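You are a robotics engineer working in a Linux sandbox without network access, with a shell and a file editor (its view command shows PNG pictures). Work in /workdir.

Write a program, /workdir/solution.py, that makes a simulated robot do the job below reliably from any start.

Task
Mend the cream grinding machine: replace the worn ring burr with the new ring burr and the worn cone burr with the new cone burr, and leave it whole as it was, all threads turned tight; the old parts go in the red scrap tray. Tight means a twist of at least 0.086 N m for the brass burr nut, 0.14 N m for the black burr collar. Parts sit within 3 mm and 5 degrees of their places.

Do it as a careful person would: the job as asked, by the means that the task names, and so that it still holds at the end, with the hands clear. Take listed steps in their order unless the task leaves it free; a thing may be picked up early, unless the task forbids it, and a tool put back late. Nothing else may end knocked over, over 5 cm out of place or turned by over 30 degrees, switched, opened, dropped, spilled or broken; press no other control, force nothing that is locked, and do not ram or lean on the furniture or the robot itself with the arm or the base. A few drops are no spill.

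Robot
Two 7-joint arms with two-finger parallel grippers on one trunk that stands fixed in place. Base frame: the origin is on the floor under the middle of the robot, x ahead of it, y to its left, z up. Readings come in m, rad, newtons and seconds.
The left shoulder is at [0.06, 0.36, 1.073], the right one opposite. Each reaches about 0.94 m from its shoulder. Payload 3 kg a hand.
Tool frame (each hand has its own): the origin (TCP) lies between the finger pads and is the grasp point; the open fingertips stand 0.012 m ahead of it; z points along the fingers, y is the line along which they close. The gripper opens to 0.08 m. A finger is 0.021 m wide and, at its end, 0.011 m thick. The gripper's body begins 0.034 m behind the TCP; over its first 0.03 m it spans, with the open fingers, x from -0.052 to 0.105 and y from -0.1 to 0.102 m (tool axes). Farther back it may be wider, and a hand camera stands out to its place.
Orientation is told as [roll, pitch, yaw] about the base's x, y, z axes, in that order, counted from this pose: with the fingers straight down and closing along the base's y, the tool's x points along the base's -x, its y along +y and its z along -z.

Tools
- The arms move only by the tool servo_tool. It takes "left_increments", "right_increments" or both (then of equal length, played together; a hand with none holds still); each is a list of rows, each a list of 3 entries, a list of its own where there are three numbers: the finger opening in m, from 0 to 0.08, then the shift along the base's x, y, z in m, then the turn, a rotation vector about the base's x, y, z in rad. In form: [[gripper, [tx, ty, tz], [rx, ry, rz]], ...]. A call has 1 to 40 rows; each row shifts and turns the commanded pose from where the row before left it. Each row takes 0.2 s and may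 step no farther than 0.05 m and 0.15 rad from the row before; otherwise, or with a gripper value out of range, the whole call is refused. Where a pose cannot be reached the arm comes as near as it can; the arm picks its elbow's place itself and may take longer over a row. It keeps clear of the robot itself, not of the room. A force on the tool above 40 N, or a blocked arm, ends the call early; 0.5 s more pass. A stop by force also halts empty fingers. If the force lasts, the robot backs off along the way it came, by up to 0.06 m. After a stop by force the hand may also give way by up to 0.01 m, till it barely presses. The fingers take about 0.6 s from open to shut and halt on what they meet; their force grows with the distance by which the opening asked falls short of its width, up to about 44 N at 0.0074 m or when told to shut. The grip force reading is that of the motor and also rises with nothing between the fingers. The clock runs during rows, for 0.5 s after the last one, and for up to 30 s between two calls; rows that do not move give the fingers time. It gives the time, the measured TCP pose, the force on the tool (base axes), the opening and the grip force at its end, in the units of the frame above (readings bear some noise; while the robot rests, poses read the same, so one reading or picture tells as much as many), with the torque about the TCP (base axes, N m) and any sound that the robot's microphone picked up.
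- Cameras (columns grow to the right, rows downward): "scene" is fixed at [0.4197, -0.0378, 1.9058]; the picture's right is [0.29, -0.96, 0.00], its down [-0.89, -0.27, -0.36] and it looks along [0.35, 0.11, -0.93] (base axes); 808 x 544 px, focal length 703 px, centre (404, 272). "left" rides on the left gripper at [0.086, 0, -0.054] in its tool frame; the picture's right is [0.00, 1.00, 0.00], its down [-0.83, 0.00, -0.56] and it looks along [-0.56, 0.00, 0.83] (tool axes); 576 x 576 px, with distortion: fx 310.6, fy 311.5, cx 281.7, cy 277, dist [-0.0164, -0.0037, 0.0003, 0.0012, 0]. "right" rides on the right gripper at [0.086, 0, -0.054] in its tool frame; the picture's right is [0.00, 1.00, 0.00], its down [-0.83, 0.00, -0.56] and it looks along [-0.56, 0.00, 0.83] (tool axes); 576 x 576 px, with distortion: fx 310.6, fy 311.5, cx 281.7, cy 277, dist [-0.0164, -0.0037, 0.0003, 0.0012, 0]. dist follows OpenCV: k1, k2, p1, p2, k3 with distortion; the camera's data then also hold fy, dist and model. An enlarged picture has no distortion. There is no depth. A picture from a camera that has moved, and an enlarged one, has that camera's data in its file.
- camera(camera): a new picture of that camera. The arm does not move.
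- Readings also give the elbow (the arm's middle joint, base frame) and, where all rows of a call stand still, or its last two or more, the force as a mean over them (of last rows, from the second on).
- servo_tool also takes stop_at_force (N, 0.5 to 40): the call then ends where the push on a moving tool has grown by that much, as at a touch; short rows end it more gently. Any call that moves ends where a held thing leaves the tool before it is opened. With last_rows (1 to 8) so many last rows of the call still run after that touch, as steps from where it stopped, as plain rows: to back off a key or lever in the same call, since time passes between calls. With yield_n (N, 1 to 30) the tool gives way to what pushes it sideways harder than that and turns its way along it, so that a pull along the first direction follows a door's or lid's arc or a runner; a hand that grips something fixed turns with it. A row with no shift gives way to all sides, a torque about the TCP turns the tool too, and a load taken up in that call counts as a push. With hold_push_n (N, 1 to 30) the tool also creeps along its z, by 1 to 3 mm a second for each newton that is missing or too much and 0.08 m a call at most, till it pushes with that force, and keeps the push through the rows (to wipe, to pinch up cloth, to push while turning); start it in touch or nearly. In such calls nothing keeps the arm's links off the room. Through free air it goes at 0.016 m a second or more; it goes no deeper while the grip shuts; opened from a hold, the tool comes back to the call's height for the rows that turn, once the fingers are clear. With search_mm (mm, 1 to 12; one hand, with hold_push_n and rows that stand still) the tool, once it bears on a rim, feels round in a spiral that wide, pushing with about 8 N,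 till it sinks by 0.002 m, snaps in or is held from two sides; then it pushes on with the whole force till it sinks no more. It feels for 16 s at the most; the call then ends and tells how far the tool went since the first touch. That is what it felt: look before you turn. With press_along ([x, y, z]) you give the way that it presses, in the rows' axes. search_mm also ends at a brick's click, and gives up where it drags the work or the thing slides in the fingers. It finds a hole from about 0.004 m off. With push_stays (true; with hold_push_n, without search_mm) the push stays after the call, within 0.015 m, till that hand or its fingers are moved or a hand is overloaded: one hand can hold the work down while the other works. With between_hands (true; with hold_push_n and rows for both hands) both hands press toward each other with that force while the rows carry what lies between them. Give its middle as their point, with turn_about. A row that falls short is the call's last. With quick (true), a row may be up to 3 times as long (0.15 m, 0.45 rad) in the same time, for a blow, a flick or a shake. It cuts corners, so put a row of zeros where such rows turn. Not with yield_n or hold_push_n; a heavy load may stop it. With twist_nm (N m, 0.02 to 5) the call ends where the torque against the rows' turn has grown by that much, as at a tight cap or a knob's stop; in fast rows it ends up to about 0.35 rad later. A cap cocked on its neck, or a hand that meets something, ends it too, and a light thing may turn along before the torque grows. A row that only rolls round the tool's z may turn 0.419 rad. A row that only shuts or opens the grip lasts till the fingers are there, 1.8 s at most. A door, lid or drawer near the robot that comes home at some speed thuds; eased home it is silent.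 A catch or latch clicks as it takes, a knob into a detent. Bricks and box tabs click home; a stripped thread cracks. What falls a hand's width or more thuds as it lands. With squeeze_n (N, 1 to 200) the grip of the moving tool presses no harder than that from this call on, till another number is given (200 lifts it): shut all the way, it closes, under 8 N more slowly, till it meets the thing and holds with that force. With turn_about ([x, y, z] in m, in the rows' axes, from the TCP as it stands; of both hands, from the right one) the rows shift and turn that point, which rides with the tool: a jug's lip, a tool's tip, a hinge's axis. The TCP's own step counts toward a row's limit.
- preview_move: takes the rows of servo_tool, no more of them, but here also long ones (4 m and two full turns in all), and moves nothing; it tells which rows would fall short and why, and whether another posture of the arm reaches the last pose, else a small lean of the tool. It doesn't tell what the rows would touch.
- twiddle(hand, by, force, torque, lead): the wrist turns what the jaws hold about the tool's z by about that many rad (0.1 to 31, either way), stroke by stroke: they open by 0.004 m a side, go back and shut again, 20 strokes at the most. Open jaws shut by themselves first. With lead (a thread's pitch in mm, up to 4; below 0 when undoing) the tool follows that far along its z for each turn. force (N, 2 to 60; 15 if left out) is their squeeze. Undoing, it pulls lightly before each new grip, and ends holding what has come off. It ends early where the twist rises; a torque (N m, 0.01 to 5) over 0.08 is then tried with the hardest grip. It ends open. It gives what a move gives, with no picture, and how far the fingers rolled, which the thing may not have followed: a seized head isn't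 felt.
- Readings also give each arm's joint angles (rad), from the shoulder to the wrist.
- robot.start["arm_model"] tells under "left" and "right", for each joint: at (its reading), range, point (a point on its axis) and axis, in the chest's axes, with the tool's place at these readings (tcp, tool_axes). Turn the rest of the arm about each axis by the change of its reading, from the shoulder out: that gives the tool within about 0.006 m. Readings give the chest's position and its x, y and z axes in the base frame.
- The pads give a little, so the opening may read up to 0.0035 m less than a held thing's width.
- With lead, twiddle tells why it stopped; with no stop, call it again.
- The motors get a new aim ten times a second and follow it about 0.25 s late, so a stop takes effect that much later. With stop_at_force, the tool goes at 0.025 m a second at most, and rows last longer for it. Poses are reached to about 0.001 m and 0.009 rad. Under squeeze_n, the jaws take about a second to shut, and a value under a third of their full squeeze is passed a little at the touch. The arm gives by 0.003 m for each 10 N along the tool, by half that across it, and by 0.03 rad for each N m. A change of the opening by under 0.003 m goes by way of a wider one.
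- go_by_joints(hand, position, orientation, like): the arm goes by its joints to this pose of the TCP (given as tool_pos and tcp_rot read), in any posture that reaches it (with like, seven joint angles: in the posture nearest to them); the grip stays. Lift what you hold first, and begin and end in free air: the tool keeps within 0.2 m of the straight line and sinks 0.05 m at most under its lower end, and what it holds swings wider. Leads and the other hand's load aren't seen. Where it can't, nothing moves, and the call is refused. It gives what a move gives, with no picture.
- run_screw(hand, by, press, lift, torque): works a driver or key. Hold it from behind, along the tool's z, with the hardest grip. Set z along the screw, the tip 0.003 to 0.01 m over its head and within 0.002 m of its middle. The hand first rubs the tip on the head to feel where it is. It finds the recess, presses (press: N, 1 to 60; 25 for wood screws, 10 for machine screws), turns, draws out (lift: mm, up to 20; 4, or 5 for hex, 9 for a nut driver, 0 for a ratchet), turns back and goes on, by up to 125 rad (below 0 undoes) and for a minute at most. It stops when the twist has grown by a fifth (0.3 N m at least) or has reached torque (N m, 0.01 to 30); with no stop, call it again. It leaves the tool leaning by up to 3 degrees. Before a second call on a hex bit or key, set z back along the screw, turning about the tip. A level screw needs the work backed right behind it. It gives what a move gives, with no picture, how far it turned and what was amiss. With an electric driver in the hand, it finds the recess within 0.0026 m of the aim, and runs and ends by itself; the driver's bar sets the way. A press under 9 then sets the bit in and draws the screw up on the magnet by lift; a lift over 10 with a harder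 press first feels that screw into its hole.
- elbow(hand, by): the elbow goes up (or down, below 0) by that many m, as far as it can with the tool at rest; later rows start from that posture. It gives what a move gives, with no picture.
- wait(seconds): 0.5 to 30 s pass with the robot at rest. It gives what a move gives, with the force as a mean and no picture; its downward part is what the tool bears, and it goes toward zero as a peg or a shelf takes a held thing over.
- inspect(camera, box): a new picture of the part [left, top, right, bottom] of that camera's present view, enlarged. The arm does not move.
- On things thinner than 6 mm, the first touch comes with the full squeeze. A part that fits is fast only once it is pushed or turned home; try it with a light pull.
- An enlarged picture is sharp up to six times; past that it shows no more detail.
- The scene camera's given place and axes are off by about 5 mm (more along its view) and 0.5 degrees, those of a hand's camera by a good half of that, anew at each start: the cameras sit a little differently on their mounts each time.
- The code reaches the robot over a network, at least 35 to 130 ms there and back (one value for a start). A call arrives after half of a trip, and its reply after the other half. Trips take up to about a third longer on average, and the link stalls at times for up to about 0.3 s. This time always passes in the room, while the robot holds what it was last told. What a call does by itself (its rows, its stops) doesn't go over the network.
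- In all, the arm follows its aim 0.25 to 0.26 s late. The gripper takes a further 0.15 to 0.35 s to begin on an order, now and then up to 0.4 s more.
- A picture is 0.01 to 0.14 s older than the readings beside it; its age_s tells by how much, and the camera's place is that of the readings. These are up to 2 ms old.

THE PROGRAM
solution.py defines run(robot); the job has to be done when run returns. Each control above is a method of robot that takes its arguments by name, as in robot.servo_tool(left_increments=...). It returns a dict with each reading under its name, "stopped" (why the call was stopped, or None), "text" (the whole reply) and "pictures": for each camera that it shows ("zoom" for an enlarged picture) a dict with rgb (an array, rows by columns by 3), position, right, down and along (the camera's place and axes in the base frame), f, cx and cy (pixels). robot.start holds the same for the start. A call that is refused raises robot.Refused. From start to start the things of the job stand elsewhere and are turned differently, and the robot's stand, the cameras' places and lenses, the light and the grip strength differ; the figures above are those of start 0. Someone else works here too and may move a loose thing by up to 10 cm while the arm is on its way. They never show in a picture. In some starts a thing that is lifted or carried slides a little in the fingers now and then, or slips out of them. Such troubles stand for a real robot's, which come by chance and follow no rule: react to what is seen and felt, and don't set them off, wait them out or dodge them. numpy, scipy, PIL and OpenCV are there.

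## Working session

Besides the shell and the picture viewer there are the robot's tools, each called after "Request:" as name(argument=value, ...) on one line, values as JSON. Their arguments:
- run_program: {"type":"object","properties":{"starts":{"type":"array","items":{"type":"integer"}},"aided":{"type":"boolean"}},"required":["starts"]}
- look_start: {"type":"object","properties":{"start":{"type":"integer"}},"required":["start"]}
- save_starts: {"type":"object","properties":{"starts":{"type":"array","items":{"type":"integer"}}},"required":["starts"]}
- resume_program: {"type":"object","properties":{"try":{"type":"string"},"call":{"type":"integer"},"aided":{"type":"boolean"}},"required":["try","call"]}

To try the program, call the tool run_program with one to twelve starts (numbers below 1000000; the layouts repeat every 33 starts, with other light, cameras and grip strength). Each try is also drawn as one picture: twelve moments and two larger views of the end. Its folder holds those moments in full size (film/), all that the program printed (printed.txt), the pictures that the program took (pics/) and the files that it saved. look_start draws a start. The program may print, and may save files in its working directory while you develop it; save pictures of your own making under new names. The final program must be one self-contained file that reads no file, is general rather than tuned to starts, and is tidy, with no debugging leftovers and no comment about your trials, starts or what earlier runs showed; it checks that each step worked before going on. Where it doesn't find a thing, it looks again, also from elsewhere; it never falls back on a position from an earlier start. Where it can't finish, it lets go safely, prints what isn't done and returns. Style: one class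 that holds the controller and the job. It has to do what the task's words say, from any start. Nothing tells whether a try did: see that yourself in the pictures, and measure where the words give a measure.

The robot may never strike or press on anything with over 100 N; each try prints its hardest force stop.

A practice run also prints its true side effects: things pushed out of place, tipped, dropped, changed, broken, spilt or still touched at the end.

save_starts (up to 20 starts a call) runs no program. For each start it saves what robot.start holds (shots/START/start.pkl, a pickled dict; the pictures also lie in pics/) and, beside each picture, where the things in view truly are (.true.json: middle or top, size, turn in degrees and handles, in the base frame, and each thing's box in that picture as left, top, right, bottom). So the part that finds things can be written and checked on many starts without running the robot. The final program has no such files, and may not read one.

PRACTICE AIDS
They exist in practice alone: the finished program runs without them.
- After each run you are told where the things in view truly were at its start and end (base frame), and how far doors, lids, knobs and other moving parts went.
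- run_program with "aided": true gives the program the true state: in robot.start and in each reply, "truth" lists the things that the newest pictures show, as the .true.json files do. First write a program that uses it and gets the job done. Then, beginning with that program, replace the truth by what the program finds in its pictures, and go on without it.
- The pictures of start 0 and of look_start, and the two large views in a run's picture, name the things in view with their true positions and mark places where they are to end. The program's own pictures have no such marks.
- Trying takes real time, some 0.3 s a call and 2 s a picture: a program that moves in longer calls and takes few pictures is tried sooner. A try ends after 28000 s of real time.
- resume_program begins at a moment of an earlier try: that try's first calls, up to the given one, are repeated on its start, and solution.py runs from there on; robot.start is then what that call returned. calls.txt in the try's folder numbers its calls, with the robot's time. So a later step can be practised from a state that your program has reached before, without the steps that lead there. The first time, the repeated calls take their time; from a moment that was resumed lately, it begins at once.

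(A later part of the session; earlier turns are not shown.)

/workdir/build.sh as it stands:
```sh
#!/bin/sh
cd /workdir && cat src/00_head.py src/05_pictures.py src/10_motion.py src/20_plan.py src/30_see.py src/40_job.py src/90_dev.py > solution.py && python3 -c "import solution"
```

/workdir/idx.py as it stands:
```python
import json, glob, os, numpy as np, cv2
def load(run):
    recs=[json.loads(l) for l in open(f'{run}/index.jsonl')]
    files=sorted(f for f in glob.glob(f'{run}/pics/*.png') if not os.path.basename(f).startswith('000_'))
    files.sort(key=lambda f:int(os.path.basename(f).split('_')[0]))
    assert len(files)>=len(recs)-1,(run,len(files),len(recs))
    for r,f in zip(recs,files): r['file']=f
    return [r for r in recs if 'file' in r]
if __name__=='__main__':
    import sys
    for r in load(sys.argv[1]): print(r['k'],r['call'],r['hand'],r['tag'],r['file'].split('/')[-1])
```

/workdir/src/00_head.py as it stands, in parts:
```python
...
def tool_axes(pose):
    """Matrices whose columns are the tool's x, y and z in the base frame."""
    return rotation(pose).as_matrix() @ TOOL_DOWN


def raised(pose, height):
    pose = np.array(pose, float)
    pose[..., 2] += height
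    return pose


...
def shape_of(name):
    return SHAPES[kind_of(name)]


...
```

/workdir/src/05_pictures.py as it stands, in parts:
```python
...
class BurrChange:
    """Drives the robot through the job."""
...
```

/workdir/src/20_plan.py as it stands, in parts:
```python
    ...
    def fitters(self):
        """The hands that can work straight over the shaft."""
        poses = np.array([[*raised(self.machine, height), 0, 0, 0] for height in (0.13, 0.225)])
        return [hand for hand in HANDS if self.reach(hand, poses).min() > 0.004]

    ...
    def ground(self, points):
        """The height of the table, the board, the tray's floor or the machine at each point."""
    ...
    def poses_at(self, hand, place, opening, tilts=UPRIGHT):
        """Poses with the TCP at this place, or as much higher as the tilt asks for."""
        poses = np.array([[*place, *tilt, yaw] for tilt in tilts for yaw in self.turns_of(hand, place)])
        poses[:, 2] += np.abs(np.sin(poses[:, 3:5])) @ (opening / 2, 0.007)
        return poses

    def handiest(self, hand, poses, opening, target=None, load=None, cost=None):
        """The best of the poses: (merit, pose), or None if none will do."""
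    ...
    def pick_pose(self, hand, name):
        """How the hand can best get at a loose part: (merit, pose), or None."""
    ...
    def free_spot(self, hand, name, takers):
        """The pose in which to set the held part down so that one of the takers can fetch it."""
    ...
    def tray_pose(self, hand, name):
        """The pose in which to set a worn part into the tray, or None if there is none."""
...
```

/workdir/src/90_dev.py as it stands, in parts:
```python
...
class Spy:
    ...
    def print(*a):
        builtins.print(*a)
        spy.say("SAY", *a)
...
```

```bash
cd /workdir && ls old old/src_aided; grep -n "def tray_pose" -A22 old/src_aided/*.py | cut -d- -f2- | cut -c1-160; cat shots/0/pics/000_scene.true.json | python3 -c "import json,sys; [print(t) for t in json.load(sys.stdin)['things']]"
```

```text
old:
plantest.py
src_aided

old/src_aided:
00_head.py
05_pictures.py
10_motion.py
20_plan.py
30_truth.py
40_job.py
90_dev.py
old/src_aided/40_job.py:143:    def tray_pose(self, hand, name):
144-        """The pose in which to set a worn part into the tray, or None if out of reach."""
145-        shape = shape_of(name)
146-        options = []
147-        for x, y in itertools.product((-0.016, -0.008, 0.0), np.linspace(-0.04, 0.04, 9)):
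148-            foot = self.tray + np.r_[flat_turn(self.tray_yaw) @ (x, y), TRAY_FLOOR]
149-            option = self.best_pose(hand, foot + shape["grip"] * UP, shape["width"] + 0.012,
150-                                    SLIGHT, load=name)
151-            if option:
152-                options.append((option[0] + (0.0 if self.scrapped else 0.5 * abs(y)), option[1]))
153-        return max(options, key=lambda option: option[0])[1] if options else None
154-
155-    def fit(self, hand, name):
156-        """Put the held part on the machine. True if it went home (and is tight)."""
157-        shape = shape_of(name)
158-        threaded = "pitch" in shape
159-        yaw = self.azimuth(hand, self.machine)
160-        pose = np.r_[self.machine + (shape["clear"] + shape["grip"]) * UP, 0, 0, yaw]
161-        if not self.go(hand, raised(pose, 0.018)):
162-            return False
163-        self.look_in_hand(hand, name)
164-        if threaded:
165-            pose[5] = self.turns_of(hand, self.machine, 2)[1]
{'name': 'new cone burr', 'centre': [0.655, 0.193, 0.764], 'size': [0.032, 0.032, 0.024], 'yaw': -126.0, 'tilt': 0, 'foot_top_z': [0.752, 0.776], 'box': [303, 351, 322, 370]}
{'name': 'new ring burr', 'centre': [0.823, 0.285, 0.764], 'size': [0.046, 0.046, 0.024], 'yaw': -32.0, 'tilt': 0, 'foot_top_z': [0.752, 0.776], 'box': [280, 239, 308, 268]}
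{'name': 'bean hopper', 'centre': [0.763, 0.06, 0.923], 'size': [0.058, 0.058, 0.062], 'yaw': -90.0, 'tilt': 0, 'foot_top_z': [0.892, 0.954], 'box': [388, 284, 429, 309]}
{'name': 'black burr collar', 'centre': [0.763, 0.06, 0.885], 'size': [0.06, 0.06, 0.038], 'yaw': -90.0, 'tilt': 0, 'foot_top_z': [0.866, 0.904], 'box': [388, 292, 428, 320]}
{'name': 'walnut hopper lid', 'centre': [0.763, 0.06, 0.955], 'size': [0.058, 0.058, 0.014], 'yaw': -90.0, 'tilt': 0, 'foot_top_z': [0.948, 0.962], 'box': [388, 261, 429, 301]}
{'name': 'scrap', 'top': [0.858, -0.185, 0.756], 'size': [0.134, 0.094], 'yaw': -90.0}
{'name': 'cream grinding machine', 'centre': [0.745, 0.06, 0.826], 'size': [0.105, 0.14, 0.148], 'yaw': -90.0, 'tilt': 0, 'foot_top_z': [0.752, 0.9], 'box': [363, 269, 445, 379]}
```

```bash
cd /workdir && cat > plantest.py <<'EOF'
import pickle, json, time, sys, numpy as np, solution as S
np.set_printoptions(precision=3,suppress=True,linewidth=200)
class R: Refused=Exception
TRUE = {"hopper": "bean hopper", "collar": "black burr collar", "new ring": "new ring burr", "new cone": "new cone burr"}
def setup(i):
    r=R(); r.start=pickle.load(open(f'shots/{i}/start.pkl','rb'))
    T={}
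    for c in ['scene','left','right']:
        for t in json.load(open(f'shots/{i}/pics/000_{c}.true.json'))['things']: T[t['name']]=t
    j=S.BurrChange(r)
    foot=lambda n: np.r_[T[TRUE[n]]['centre'][:2],T[TRUE[n]]['foot_top_z'][0]]
    j.machine=foot('collar')-0.114*S.UP; j.tray=np.array(T['scrap']['top'])-0.004*S.UP
    j.board=j.machine+(0.02,0,0)
    for n in('new ring','new cone'):
        t=T[TRUE[n]]
        if t['tilt']>3:
            a=np.radians(t['tilt']); axis=np.array([-np.sin(a),0,np.cos(a)])
            j.loose[n]=(np.array(t['centre'])-0.012*axis,axis)
        else: j.loose[n]=(foot(n),S.UP)
    return j
def hold(j,h,n):
    j.held[h]=n; j.in_hand[h]=(np.array([0,0,S.shape_of(n)['grip']]),np.array([0,0,-1.]))
if __name__=='__main__':
  for i in (map(int,sys.argv[1:]) if len(sys.argv)>1 else range(33)):
    j=setup(i)
    t0=time.time(); out=[]
    f=j.fitters(); h=f[-1]
    for n in reversed(S.OLD_BUILD):
        j.fitted.remove(n); hold(j,h,n)
        if n.startswith('worn'):
            if h!='right':
                p=j.free_spot(h,n,['right']); out.append(('stage',(p-np.r_[j.machine,0,0,0])[[0,1,5]].round(2).tolist()))
            hold(j,'right',n)
            p=j.tray_pose('right',n); ref=j.tray
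        else: p=j.free_spot(h,n,f); ref=j.machine
        if p is None: out.append((n,None)); continue
        j.loose[n]=(np.r_[p[:2],j.ground(p[:3])],S.UP); out.append((n,(p-np.r_[ref,0,0,0])[[0,1,3,4,5]].round(3).tolist()))
    o2=[]
    for n in S.NEW_BUILD:
        o={hh:j.pick_pose(hh,n) for hh in S.HANDS}
        o2.append((n,{k[0]:(round(float(v[0]),3),v[1][3:5].round(1).tolist()) for k,v in o.items() if v}))
        if not any(o[hh] for hh in f) and any(o.values()):
            hh=[k for k in o if o[k]][0]; hold(j,hh,n); p=j.free_spot(hh,n,f)
            j.loose[n]=(np.r_[p[:2],j.ground(p[:3])],S.UP)
            o={hh:j.pick_pose(hh,n) for hh in f}
            o2.append(('over',(p[:2]-j.machine[:2]).round(2).tolist(),{k[0]:(round(float(v[0]),3),v[1][3:5].round(1).tolist()) for k,v in o.items() if v}))
        j.loose.pop(n); j.fitted.append(n)
    print(i,j.machine[:2],f,f'{time.time()-t0:.1f}s',[o for o in out if o[0].startswith(("worn","stage")) or o[1] is None],'\n     ',[o for o in o2 if o[0] in('new cone','new ring','over') or not o[1]],flush=True)
EOF
time python3 plantest.py 0 1 2 3 4 5 6 7 8 12 21 32
```

```text
0 [0.763 0.06 ] ['left'] 2.7s [('stage', [-0.09, -0.16, -1.41]), ('worn ring', [-0.016, -0.016, 0.0, 0.0, 0.246]), ('stage', [-0.08, -0.14, 0.8]), ('worn cone', [0.0, 0.032, -0.15, 0.0, 1.515])] 
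      [('new cone', {'l': (0.022, [0.0, 0.0]), 'r': (0.01, [0.0, 0.2])}), ('new ring', {'l': (0.022, [0.0, 0.0])})]Traceback (most recent call last):
  File "/workdir/plantest.py", line 35, in <module>
    else: p=j.free_spot(h,n,f); ref=j.machine
            ~~~~~~~~~~~^^^^^^^
  File "/workdir/solution.py", line 769, in free_spot
    spots, merit = self.spot_merits(name, takers)
                   ~~~~~~~~~~~~~~~~^^^^^^^^^^^^^^
  File "/workdir/solution.py", line 751, in spot_merits
    options = [option for option in (self.pick_pose(h, other) for h in HANDS) if option]
                                    ^^^^^^^^^^^^^^^^^^^^^^^^^^^^^^^^^^^^^^^^^
  File "/workdir/solution.py", line 751, in <genexpr>
    options = [option for option in (self.pick_pose(h, other) for h in HANDS) if option]
                                     ~~~~~~~~~~~~~~^^^^^^^^^^
  File "/workdir/solution.py", line 692, in pick_pose
    return self.righting_pose(hand, name)
           ~~~~~~~~~~~~~~~~~~^^^^^^^^^^^^
  File "/workdir/solution.py", line 710, in righting_pose
    for pitch in [lean] * (abs(lean) < 0.8) + list(np.linspace(-0.8, 0.8, 17)):
                 ~~~~~~~^~~~~~~~~~~~~~~~~~~
TypeError: can't multiply sequence by non-int of type 'numpy.bool'

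real	0m3.321s
user	0m3.361s
sys	0m0.080s
```

```bash
cd /workdir && sed -i 's/for pitch in \[lean\] \* (abs(lean) < 0.8) + list(np.linspace(-0.8, 0.8, 17)):/for pitch in (np.clip(lean, -0.8, 0.8), *np.linspace(-0.8, 0.8, 17)):/' src/20_plan.py && sh build.sh && cat > t12.py <<'EOF'
from plantest import *
j=setup(0); j.fitted=[]
for n in ('worn ring','worn cone'):
  hold(j,'right',n); shape=S.shape_of(n); opening=shape['width']+0.012
  print(n)
  for y in np.arange(-0.04,0.041,0.008):
    row=[]
    for x in (-0.024,-0.016,-0.008,0,0.008):
        place=S.raised(j.tray+(x,y,0),0.004+shape['grip'])
        o=j.handiest('right',j.poses_at('right',place,opening,S.SLIGHT),opening,load=n)
        row.append(f"{o[0]*1000:5.1f}({o[1][3]:5.2f},{o[1][4]:5.2f},{o[1][5]:5.2f})" if o else ' '*24)
    print(f"{y:6.3f}",*row)
EOF
python3 t12.py
```

```text
worn ring
-0.040                                                                                                                             
-0.032                                                                                                                             
-0.024                                                    -1.2( 0.00,-0.15, 0.72)  -0.3( 0.00,-0.15, 0.72)                         
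-0.016                            6.3( 0.00, 0.00, 0.25)   4.5( 0.00,-0.15, 0.49)   4.4( 0.00,-0.15, 0.49)   1.8( 0.00,-0.15,-0.00)
-0.008                            1.0( 0.00,-0.15, 0.26)   8.9( 0.00,-0.15, 0.01)   9.2( 0.00,-0.15,-0.23)   6.4( 0.00,-0.15, 0.01)
 0.000                            1.0( 0.00,-0.15, 0.27)   9.0( 0.00,-0.15, 0.26)  13.4( 0.00,-0.15, 0.26)   6.1( 0.00,-0.15, 0.26)
 0.008                            1.0( 0.00,-0.15, 0.28)   9.0( 0.00,-0.15, 0.27)   9.1( 0.00,-0.15, 0.27)                         
 0.016                            1.0( 0.00,-0.15, 0.29)   3.4( 0.00,-0.15, 0.04)   1.7( 0.00,-0.15, 0.04)                         
 0.024                                                    -4.3( 0.00,-0.15,-0.68)  -5.7( 0.15, 0.00,-0.93)                         
 0.032                                                                                                                             
 0.040                                                                                                                             
worn cone
-0.040                                                     1.5( 0.00,-0.15, 1.43)   0.2(-0.15, 0.00, 1.43)  -1.7( 0.15, 0.00,-1.49)
-0.032   8.4( 0.00, 0.00,-0.02)   7.0( 0.00, 0.00,-0.02)   4.5( 0.00,-0.15, 0.95)   5.9( 0.00,-0.15, 1.20)  -0.4( 0.00,-0.15,-0.02)
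-0.024   8.1( 0.00, 0.00,-0.01)  13.7( 0.00, 0.00,-0.01)   8.8( 0.00,-0.15,-0.01)   9.2( 0.00,-0.15, 0.72)   7.2( 0.00,-0.15,-0.01)
-0.016   7.6( 0.00, 0.00, 0.00)  13.2( 0.00, 0.00, 0.00)  13.9( 0.00,-0.15, 0.00)  13.9( 0.00,-0.15,-0.00)  11.9( 0.00,-0.15,-0.00)
-0.008   7.1( 0.00, 0.00, 0.01)   8.0( 0.00,-0.15, 0.26)  14.0( 0.00,-0.15, 0.25)  14.0( 0.00,-0.15, 0.25)  11.5( 0.00,-0.15, 0.01)
 0.000   6.6( 0.00, 0.00, 0.02)   8.0( 0.00,-0.15, 0.27)  14.0( 0.00,-0.15, 0.26)  13.5( 0.00,-0.15, 0.26)  11.0( 0.00,-0.15, 0.02)
 0.008   6.0( 0.00, 0.00, 0.03)   8.0( 0.00,-0.15, 0.28)  14.0( 0.00,-0.15, 0.27)  13.0( 0.00,-0.15, 0.27)   9.8( 0.00,-0.15, 0.27)
 0.016   5.5( 0.00, 0.00, 0.04)   8.0( 0.00,-0.15, 0.29)  14.0( 0.00,-0.15, 0.28)  12.5( 0.00,-0.15, 0.28)                         
 0.024  -0.1( 0.00,-0.15, 0.05)   7.9( 0.00,-0.15, 0.05)   8.3( 0.00,-0.15, 0.05)   6.1( 0.00,-0.15, 0.05)                         
 0.032  -0.1( 0.00,-0.15, 0.06)   0.2( 0.00,-0.15, 0.06)   1.2(-0.15, 0.00, 1.76)   2.7(-0.15, 0.00, 1.52)                         
 0.040                                                    -0.8(-0.15, 0.00, 1.77)  -3.1(-0.15, 0.00, 1.77)                         
```

```bash
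cd /workdir && cat > t13.py <<'EOF'
import idx, sys, numpy as np, solution as S
np.set_printoptions(precision=2,suppress=True,linewidth=200)
TRUE = {"hopper": "bean hopper", "collar": "black burr collar", "nut": "brass burr nut", "worn ring": "worn ring burr",
        "worn cone": "worn cone burr", "new ring": "new ring burr", "new cone": "new cone burr"}
for r in idx.load(sys.argv[1]):
    if r['hand']=='scene': continue
    pose=np.array(r['pose']); A=S.tool_axes(pose)
    eye=np.array(r['meta']['position'])+r['bias']
    s=''
    n=r['held'][r['hand']]
    if n:
        for t in r['truth']:
            if t['name']==TRUE[n]: s=f"{n} true-tcp {(np.array(t['centre'])[:2]-pose[:2]+r['bias'][:2])*1000}"
    print(r['k'],r['hand'],r['tag'][-30:],(eye-pose[:3])@A*1000,pose[3:],s, np.array(r['mount']).ravel()*1000 if r['k'] in (24,33) else '')
EOF
python3 t13.py runs/014_start0 | head -50
```

```text
1 right survey>find_machine>picture [ 86.3  -0.2 -54.4] [0. 0. 0.]  
2 left survey>find_machine>picture [ 85.9   1.  -53. ] [0. 0. 0.]  
4 left survey>calibrate>close_up [ 86.54   0.98 -53.2 ] [ 0.    0.   -0.41]  
5 left survey>calibrate>close_up [ 86.88  -0.05 -52.84] [ 0.    0.41 -1.6 ]  
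6 left survey>calibrate>close_up [ 87.71   0.   -53.72] [ 0.   -0.3  -1.61]  
7 left survey>calibrate>close_up [ 86.61   0.96 -53.37] [ 0.   -0.3  -0.41]  
8 left survey>calibrate>close_up [ 85.9    0.85 -53.27] [-0.  -0.3  0.2]  
9 left survey>calibrate>close_up [ 85.33   0.49 -53.36] [ 0.   -0.    0.79]  
10 left survey>calibrate>close_up [ 85.5    0.07 -53.04] [-0.  -0.3  1.4]  
11 left _run_code>survey>picture [ 86.     0.97 -53.13] [ 0.   0.3 -0. ]  
12 right survey>calibrate>close_up [ 86.35   0.2  -53.97] [ 0.   -0.    0.54]  
13 right survey>calibrate>close_up [ 85.86  -0.19 -54.06] [-0.    0.4  -1.26]  
14 right survey>calibrate>close_up [ 86.09  -0.13 -54.17] [ 0.   -0.3  -0.66]  
15 right survey>calibrate>close_up [ 86.41  -0.08 -54.36] [-0.01 -0.3  -0.06]  
16 right survey>calibrate>close_up [ 86.53  -0.23 -54.29] [-0.   -0.3  -0.06]  
17 right survey>calibrate>close_up [ 86.15   0.25 -54.29] [ 0.   -0.3   1.74]  
18 right survey>calibrate>close_up [ 86.28   0.3  -54.4 ] [0.   0.4  2.34]  
19 right _run_code>survey>picture [ 86.45   0.44 -54.17] [0.   0.36 1.38]  
20 left search>spot_part>picture [ 85.94   1.13 -53.73] [ 0.    0.3  -0.17]  
21 left spot_part>look_at>close_up [ 85.85   1.15 -53.76] [ 0.    0.3  -0.17]  
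22 left search>spot_part>picture [ 86.09   1.26 -53.48] [ 0.    0.3  -0.17]  
23 left spot_part>look_at>close_up [ 86.09   1.26 -53.48] [ 0.    0.3  -0.17]  
24 left t_off>look_at_machine>close_up [ 86.34   0.95 -53.13] [-0.   0.  -0.4]  [-0.49 -1.12 -0.16 -2.16 -0.09  2.07]
25 left set_down>look_in_hand>close_up [ 86.14   1.21 -53.  ] [ 0.    0.   -0.04] hopper true-tcp [-0.5  0.4] 
26 left find>look_at>close_up [ 86.32   1.01 -53.5 ] [ 0.    0.   -0.04]  
27 left t_off>look_at_machine>close_up [ 86.32   1.4  -53.3 ] [ 0.   0.  -0.4]  
28 left set_down>look_in_hand>close_up [ 87.31   0.59 -53.16] [ 0.   -0.   -1.24] collar true-tcp [-0.2  0.1] 
29 left find>look_at>close_up [ 87.22   0.56 -52.96] [ 0.   -0.   -1.24]  
30 left t_off>look_at_machine>close_up [ 86.37   1.26 -53.29] [-0.01 -0.   -0.4 ]  
31 left set_down>look_in_hand>close_up [ 87.15   0.74 -53.3 ] [ 0.    0.   -1.41] worn ring true-tcp [ 0.  -0.5] 
32 left find>look_at>close_up [ 87.28   0.56 -53.1 ] [ 0.    0.   -1.41]  
33 right fetch>pick>look_at>close_up [ 86.9    0.25 -54.47] [0.   0.01 0.46]  [ 1.02 -2.91  1.43  1.84  0.43  4.16]
34 right set_down>look_in_hand>close_up [ 86.31  -0.03 -54.21] [ 0.   -0.15  0.27] worn ring true-tcp [2.1 0.3] 
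35 right find>look_at>close_up [ 86.32   0.18 -54.42] [ 0.   -0.15  0.27]  
36 left t_off>look_at_machine>close_up [ 86.62   1.09 -53.02] [ 0.   0.  -0.4]  
37 left set_down>look_in_hand>close_up [ 86.01   0.85 -53.43] [ 0.   -0.01 -0.03] nut true-tcp [-0.5  0.3] 
38 left find>look_at>close_up [ 86.24   0.77 -53.43] [ 0.   -0.01 -0.04]  
39 left t_off>look_at_machine>close_up [ 86.86   1.28 -53.37] [ 0.   -0.   -0.41]  
40 left set_down>look_in_hand>close_up [ 85.2    0.48 -53.34] [-0.   -0.    0.79] worn cone true-tcp [1.4 1.1] 
41 left find>look_at>close_up [ 85.42   0.27 -53.34] [-0.   -0.    0.79]  
42 right fetch>pick>look_at>close_up [ 86.86   0.11 -54.25] [0.01 0.   0.71]  
43 right set_down>look_in_hand>close_up [ 86.74   0.13 -54.34] [0.   0.   0.71] worn cone true-tcp [1.3 1.3] 
44 right find>look_at>close_up [ 86.43  -0.27 -54.14] [0.   0.   0.71]  
45 right fetch>pick>look_at>close_up [ 86.6    0.14 -54.34] [0.   0.   0.71]  
46 right set_down>look_in_hand>close_up [ 86.55  -0.01 -54.37] [0.   0.01 0.71] worn cone true-tcp [ 0.2 -0.2] 
47 right find>look_at>close_up [ 86.62   0.05 -54.17] [0.   0.01 0.71]  
48 right fetch>pick>look_at>close_up [ 86.28   0.29 -54.07] [0.   0.01 0.71]  
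49 right set_down>look_in_hand>close_up [ 86.29  -0.09 -54.1 ] [0.01 0.01 0.71] worn cone true-tcp [0.6 0.5] 
50 right find>look_at>close_up [ 86.45   0.02 -54.28] [0.01 0.01 0.71]  
51 right fetch>pick>look_at>close_up [ 86.64  -0.18 -54.5 ] [0.01 0.01 0.71]  
```

```bash
cd /workdir && cat > t14.py <<'EOF'
import idx, sys, glob, pickle, numpy as np, solution as S
np.set_printoptions(precision=2,suppress=True,linewidth=200)
TRUE = {"hopper": "bean hopper", "collar": "black burr collar", "nut": "brass burr nut", "worn ring": "worn ring burr",
        "worn cone": "worn cone burr", "new ring": "new ring burr", "new cone": "new cone burr"}
CAL=pickle.load(open('cal.pkl','rb'))
for run in sorted(glob.glob('runs/01[23]_*')):
  recs=idx.load(run)
  for h in S.HANDS:
    M,y,d,rots=[],[],[],[]
    for r in recs:
        if r['hand']!=h: continue
        pose=np.array(r['pose']); A=S.tool_axes(pose)
        M.append(np.hstack([A,np.eye(3)])); y.append(np.array(r['meta']['position'])-pose[:3])
        rots.append(np.array([r['meta'][k] for k in('right','down','along')])@A)
        n=r['held'][h] if isinstance(r['held'],dict) else r['held']
        if n and 'cone' not in n and abs(pose[3:5]).max()<0.03:
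            for t in r['truth']:
                if t['name']==TRUE[n] and np.hypot(*(np.array(t['centre'])[:2]-pose[:2]))<0.004: d.append(np.array(t['centre'])[:2]-pose[:2])
    if len(M)<5: continue
    M=np.vstack(M); y=np.concatenate(y); x=np.linalg.lstsq(M,y,rcond=None)[0]
    rv=np.array([S.Rotation.from_matrix(q@rots[0].T).as_rotvec() for q in rots])
    print(run[5:],h[0],'m',x[:3]*1000,'b',x[3:]*1000,'res',(y-M@x).reshape(-1,3).std(0)*1000,'rot sd mrad',rv.std(0)*1000,'vis-truth',CAL[run,h][:3]*1000,'true-tcp',np.mean(d,0)*1000 if d else '',len(d))
EOF
python3 t14.py
```

```text
012_start3 l m [ 86.19   0.02 -54.16] b [ 0.44  0.99 -0.97] res [0.15 0.16 0.17] rot sd mrad [0.62 0.77 0.47] vis-truth [ 0.5   0.73 -0.92] true-tcp  0
012_start3 r m [ 86.2    0.03 -54.36] b [-0.28 -0.08 -0.12] res [0.18 0.14 0.15] rot sd mrad [0.81 0.71 0.78] vis-truth [-0.06 -0.13  0.34] true-tcp [0.45 0.38] 8
012_start8 l m [ 86.2   -0.   -54.17] b [ 0.97  0.28 -0.87] res [0.16 0.17 0.16] rot sd mrad [0.88 0.76 0.52] vis-truth [ 1.45 -0.1  -1.03] true-tcp [0.05 0.  ] 4
012_start8 r m [ 86.25  -0.   -54.21] b [-0.2   0.15  0.03] res [0.15 0.12 0.19] rot sd mrad [1.01 0.86 0.68] vis-truth [ 0.32 -0.13 -0.19] true-tcp [-0.15  0.05] 4
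013_start0 l m [ 86.11  -0.06 -54.  ] b [ 0.14  1.1  -0.81] res [0.15 0.15 0.14] rot sd mrad [0.79 0.82 0.69] vis-truth [ 0.32  0.86 -1.22] true-tcp [-0.08  0.08] 10
013_start0 r m [ 86.25   0.01 -53.93] b [-0.29 -0.22  0.3 ] res [0.18 0.25 0.1 ] rot sd mrad [0.77 0.63 0.56] vis-truth [-0.35 -0.27  1.26] true-tcp  0
013_start1 l m [ 86.15   0.01 -54.24] b [ 0.64  0.21 -0.7 ] res [0.19 0.13 0.2 ] rot sd mrad [0.65 0.63 0.44] vis-truth [ 0.97 -0.02 -0.66] true-tcp  0
013_start1 r m [ 86.23   0.04 -54.14] b [-0.06  0.07  0.15] res [0.13 0.13 0.18] rot sd mrad [0.77 0.67 0.61] vis-truth [ 0.21 -0.17  0.17] true-tcp  0
013_start12 l m [ 86.27  -0.04 -54.1 ] b [-0.94  0.42 -0.83] res [0.17 0.11 0.22] rot sd mrad [0.72 0.52 0.66] vis-truth [-0.68  0.33 -0.82] true-tcp [-0.2  0.5] 2
013_start12 r m [ 86.23  -0.07 -54.48] b [ 0.09 -0.23 -0.23] res [0.1  0.16 0.18] rot sd mrad [1.12 0.49 0.7 ] vis-truth [ 0.42 -0.39  0.32] true-tcp  0
013_start13 l m [ 86.26  -0.08 -53.9 ] b [ 0.99  0.15 -0.66] res [0.09 0.17 0.18] rot sd mrad [0.61 0.91 0.49] vis-truth [ 1.05 -0.19 -0.92] true-tcp  0
013_start13 r m [ 86.22   0.03 -53.84] b [-0.14  0.15  0.41] res [0.11 0.18 0.16] rot sd mrad [0.72 0.67 0.6 ] vis-truth [-0.07 -0.1   0.15] true-tcp [-0.02 -0.18] 8
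013_start15 l m [ 86.2    0.07 -54.27] b [-0.81  0.55 -0.97] res [0.14 0.16 0.18] rot sd mrad [0.46 0.88 0.52] vis-truth [-0.61  0.39 -0.68] true-tcp [ 0.1 -0.2] 4
013_start15 r m [ 86.19   0.03 -54.1 ] b [-0.   -0.34  0.12] res [0.16 0.18 0.15] rot sd mrad [0.65 0.61 0.7 ] vis-truth [ 0.22 -0.38  0.04] true-tcp [ 0.05 -0.3 ] 4
013_start17 l m [ 86.17   0.1  -53.85] b [ 0.62  0.53 -0.44] res [0.11 0.14 0.21] rot sd mrad [1.02 0.75 0.63] vis-truth [ 0.68  0.44 -1.3 ] true-tcp [ 0.07 -0.  ] 6
013_start17 r m [ 86.32   0.04 -53.87] b [-0.18  0.07  0.31] res [0.19 0.16 0.13] rot sd mrad [1.41 0.97 0.75] vis-truth [-0.15  0.01 -0.13] true-tcp [ 0.2 -0.4] 2
013_start2 l m [ 86.24   0.08 -54.18] b [-0.5  -0.43 -0.52] res [0.16 0.17 0.19] rot sd mrad [1.12 0.7  0.71] vis-truth [-0.29 -0.52 -0.2 ] true-tcp [0.   0.15] 8
013_start2 r m [ 86.24   0.04 -54.09] b [ 0.21 -0.12  0.17] res [0.15 0.16 0.15] rot sd mrad [1.28 0.83 0.42] vis-truth [ 0.3  -0.2   0.45] true-tcp  0
013_start22 l m [ 86.16  -0.03 -54.26] b [-0.31 -0.69 -0.74] res [0.16 0.16 0.18] rot sd mrad [0.67 0.68 0.75] vis-truth [-0.08 -1.08 -0.51] true-tcp [0.13 0.03] 6
013_start22 r m [ 86.23   0.03 -54.16] b [ 0.17 -0.06  0.11] res [0.15 0.21 0.16] rot sd mrad [0.63 0.66 0.59] vis-truth [ 0.42 -0.5   0.03] true-tcp [1.2 0.7] 2
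013_start27 l m [ 86.15  -0.04 -54.37] b [-0.07  0.81 -0.82] res [0.18 0.18 0.2 ] rot sd mrad [0.53 0.73 0.67] vis-truth [ 0.25  0.79 -0.29] true-tcp [0.3  0.03] 6
013_start27 r m [ 86.24   0.03 -54.1 ] b [-0.2  -0.14  0.12] res [0.15 0.19 0.15] rot sd mrad [1.   0.8  0.76] vis-truth [-0.1  -0.11 -0.32] true-tcp [ 0.7 -0.1] 2
013_start32 l m [ 86.23  -0.02 -54.17] b [ 0.56 -0.47 -0.68] res [0.19 0.19 0.1 ] rot sd mrad [0.61 0.68 0.59] vis-truth [ 0.97 -1.   -1.45] true-tcp  0
013_start32 r m [ 86.19  -0.06 -54.15] b [0.03 0.12 0.04] res [0.16 0.17 0.13] rot sd mrad [0.55 0.72 0.83] vis-truth [ 0.32 -0.22  0.21] true-tcp [ 0.2 -0.4] 2
013_start5 l m [ 86.28  -0.01 -53.82] b [-0.6  -0.77 -0.61] res [0.16 0.19 0.11] rot sd mrad [0.59 0.57 0.52] vis-truth [-0.62 -0.94 -0.37] true-tcp [ 0.   -0.05] 4
013_start5 r m [ 86.25   0.11 -54.44] b [ 0.31 -0.05 -0.23] res [0.17 0.18 0.14] rot sd mrad [0.51 0.57 0.69] vis-truth [ 0.41 -0.01 -0.4 ] true-tcp [-0.85 -0.1 ] 4
013_start6 l m [ 86.34   0.03 -54.41] b [-0.41 -1.01 -1.12] res [0.09 0.09 0.13] rot sd mrad [0.82 0.87 1.02] vis-truth [ 0.04 -0.89 -1.11] true-tcp  0
013_start6 r m [ 86.26   0.04 -53.94] b [ 0.32 -0.01  0.31] res [0.14 0.18 0.23] rot sd mrad [1.07 0.97 0.82] vis-truth [ 0.7  -0.01  0.62] true-tcp  0
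```

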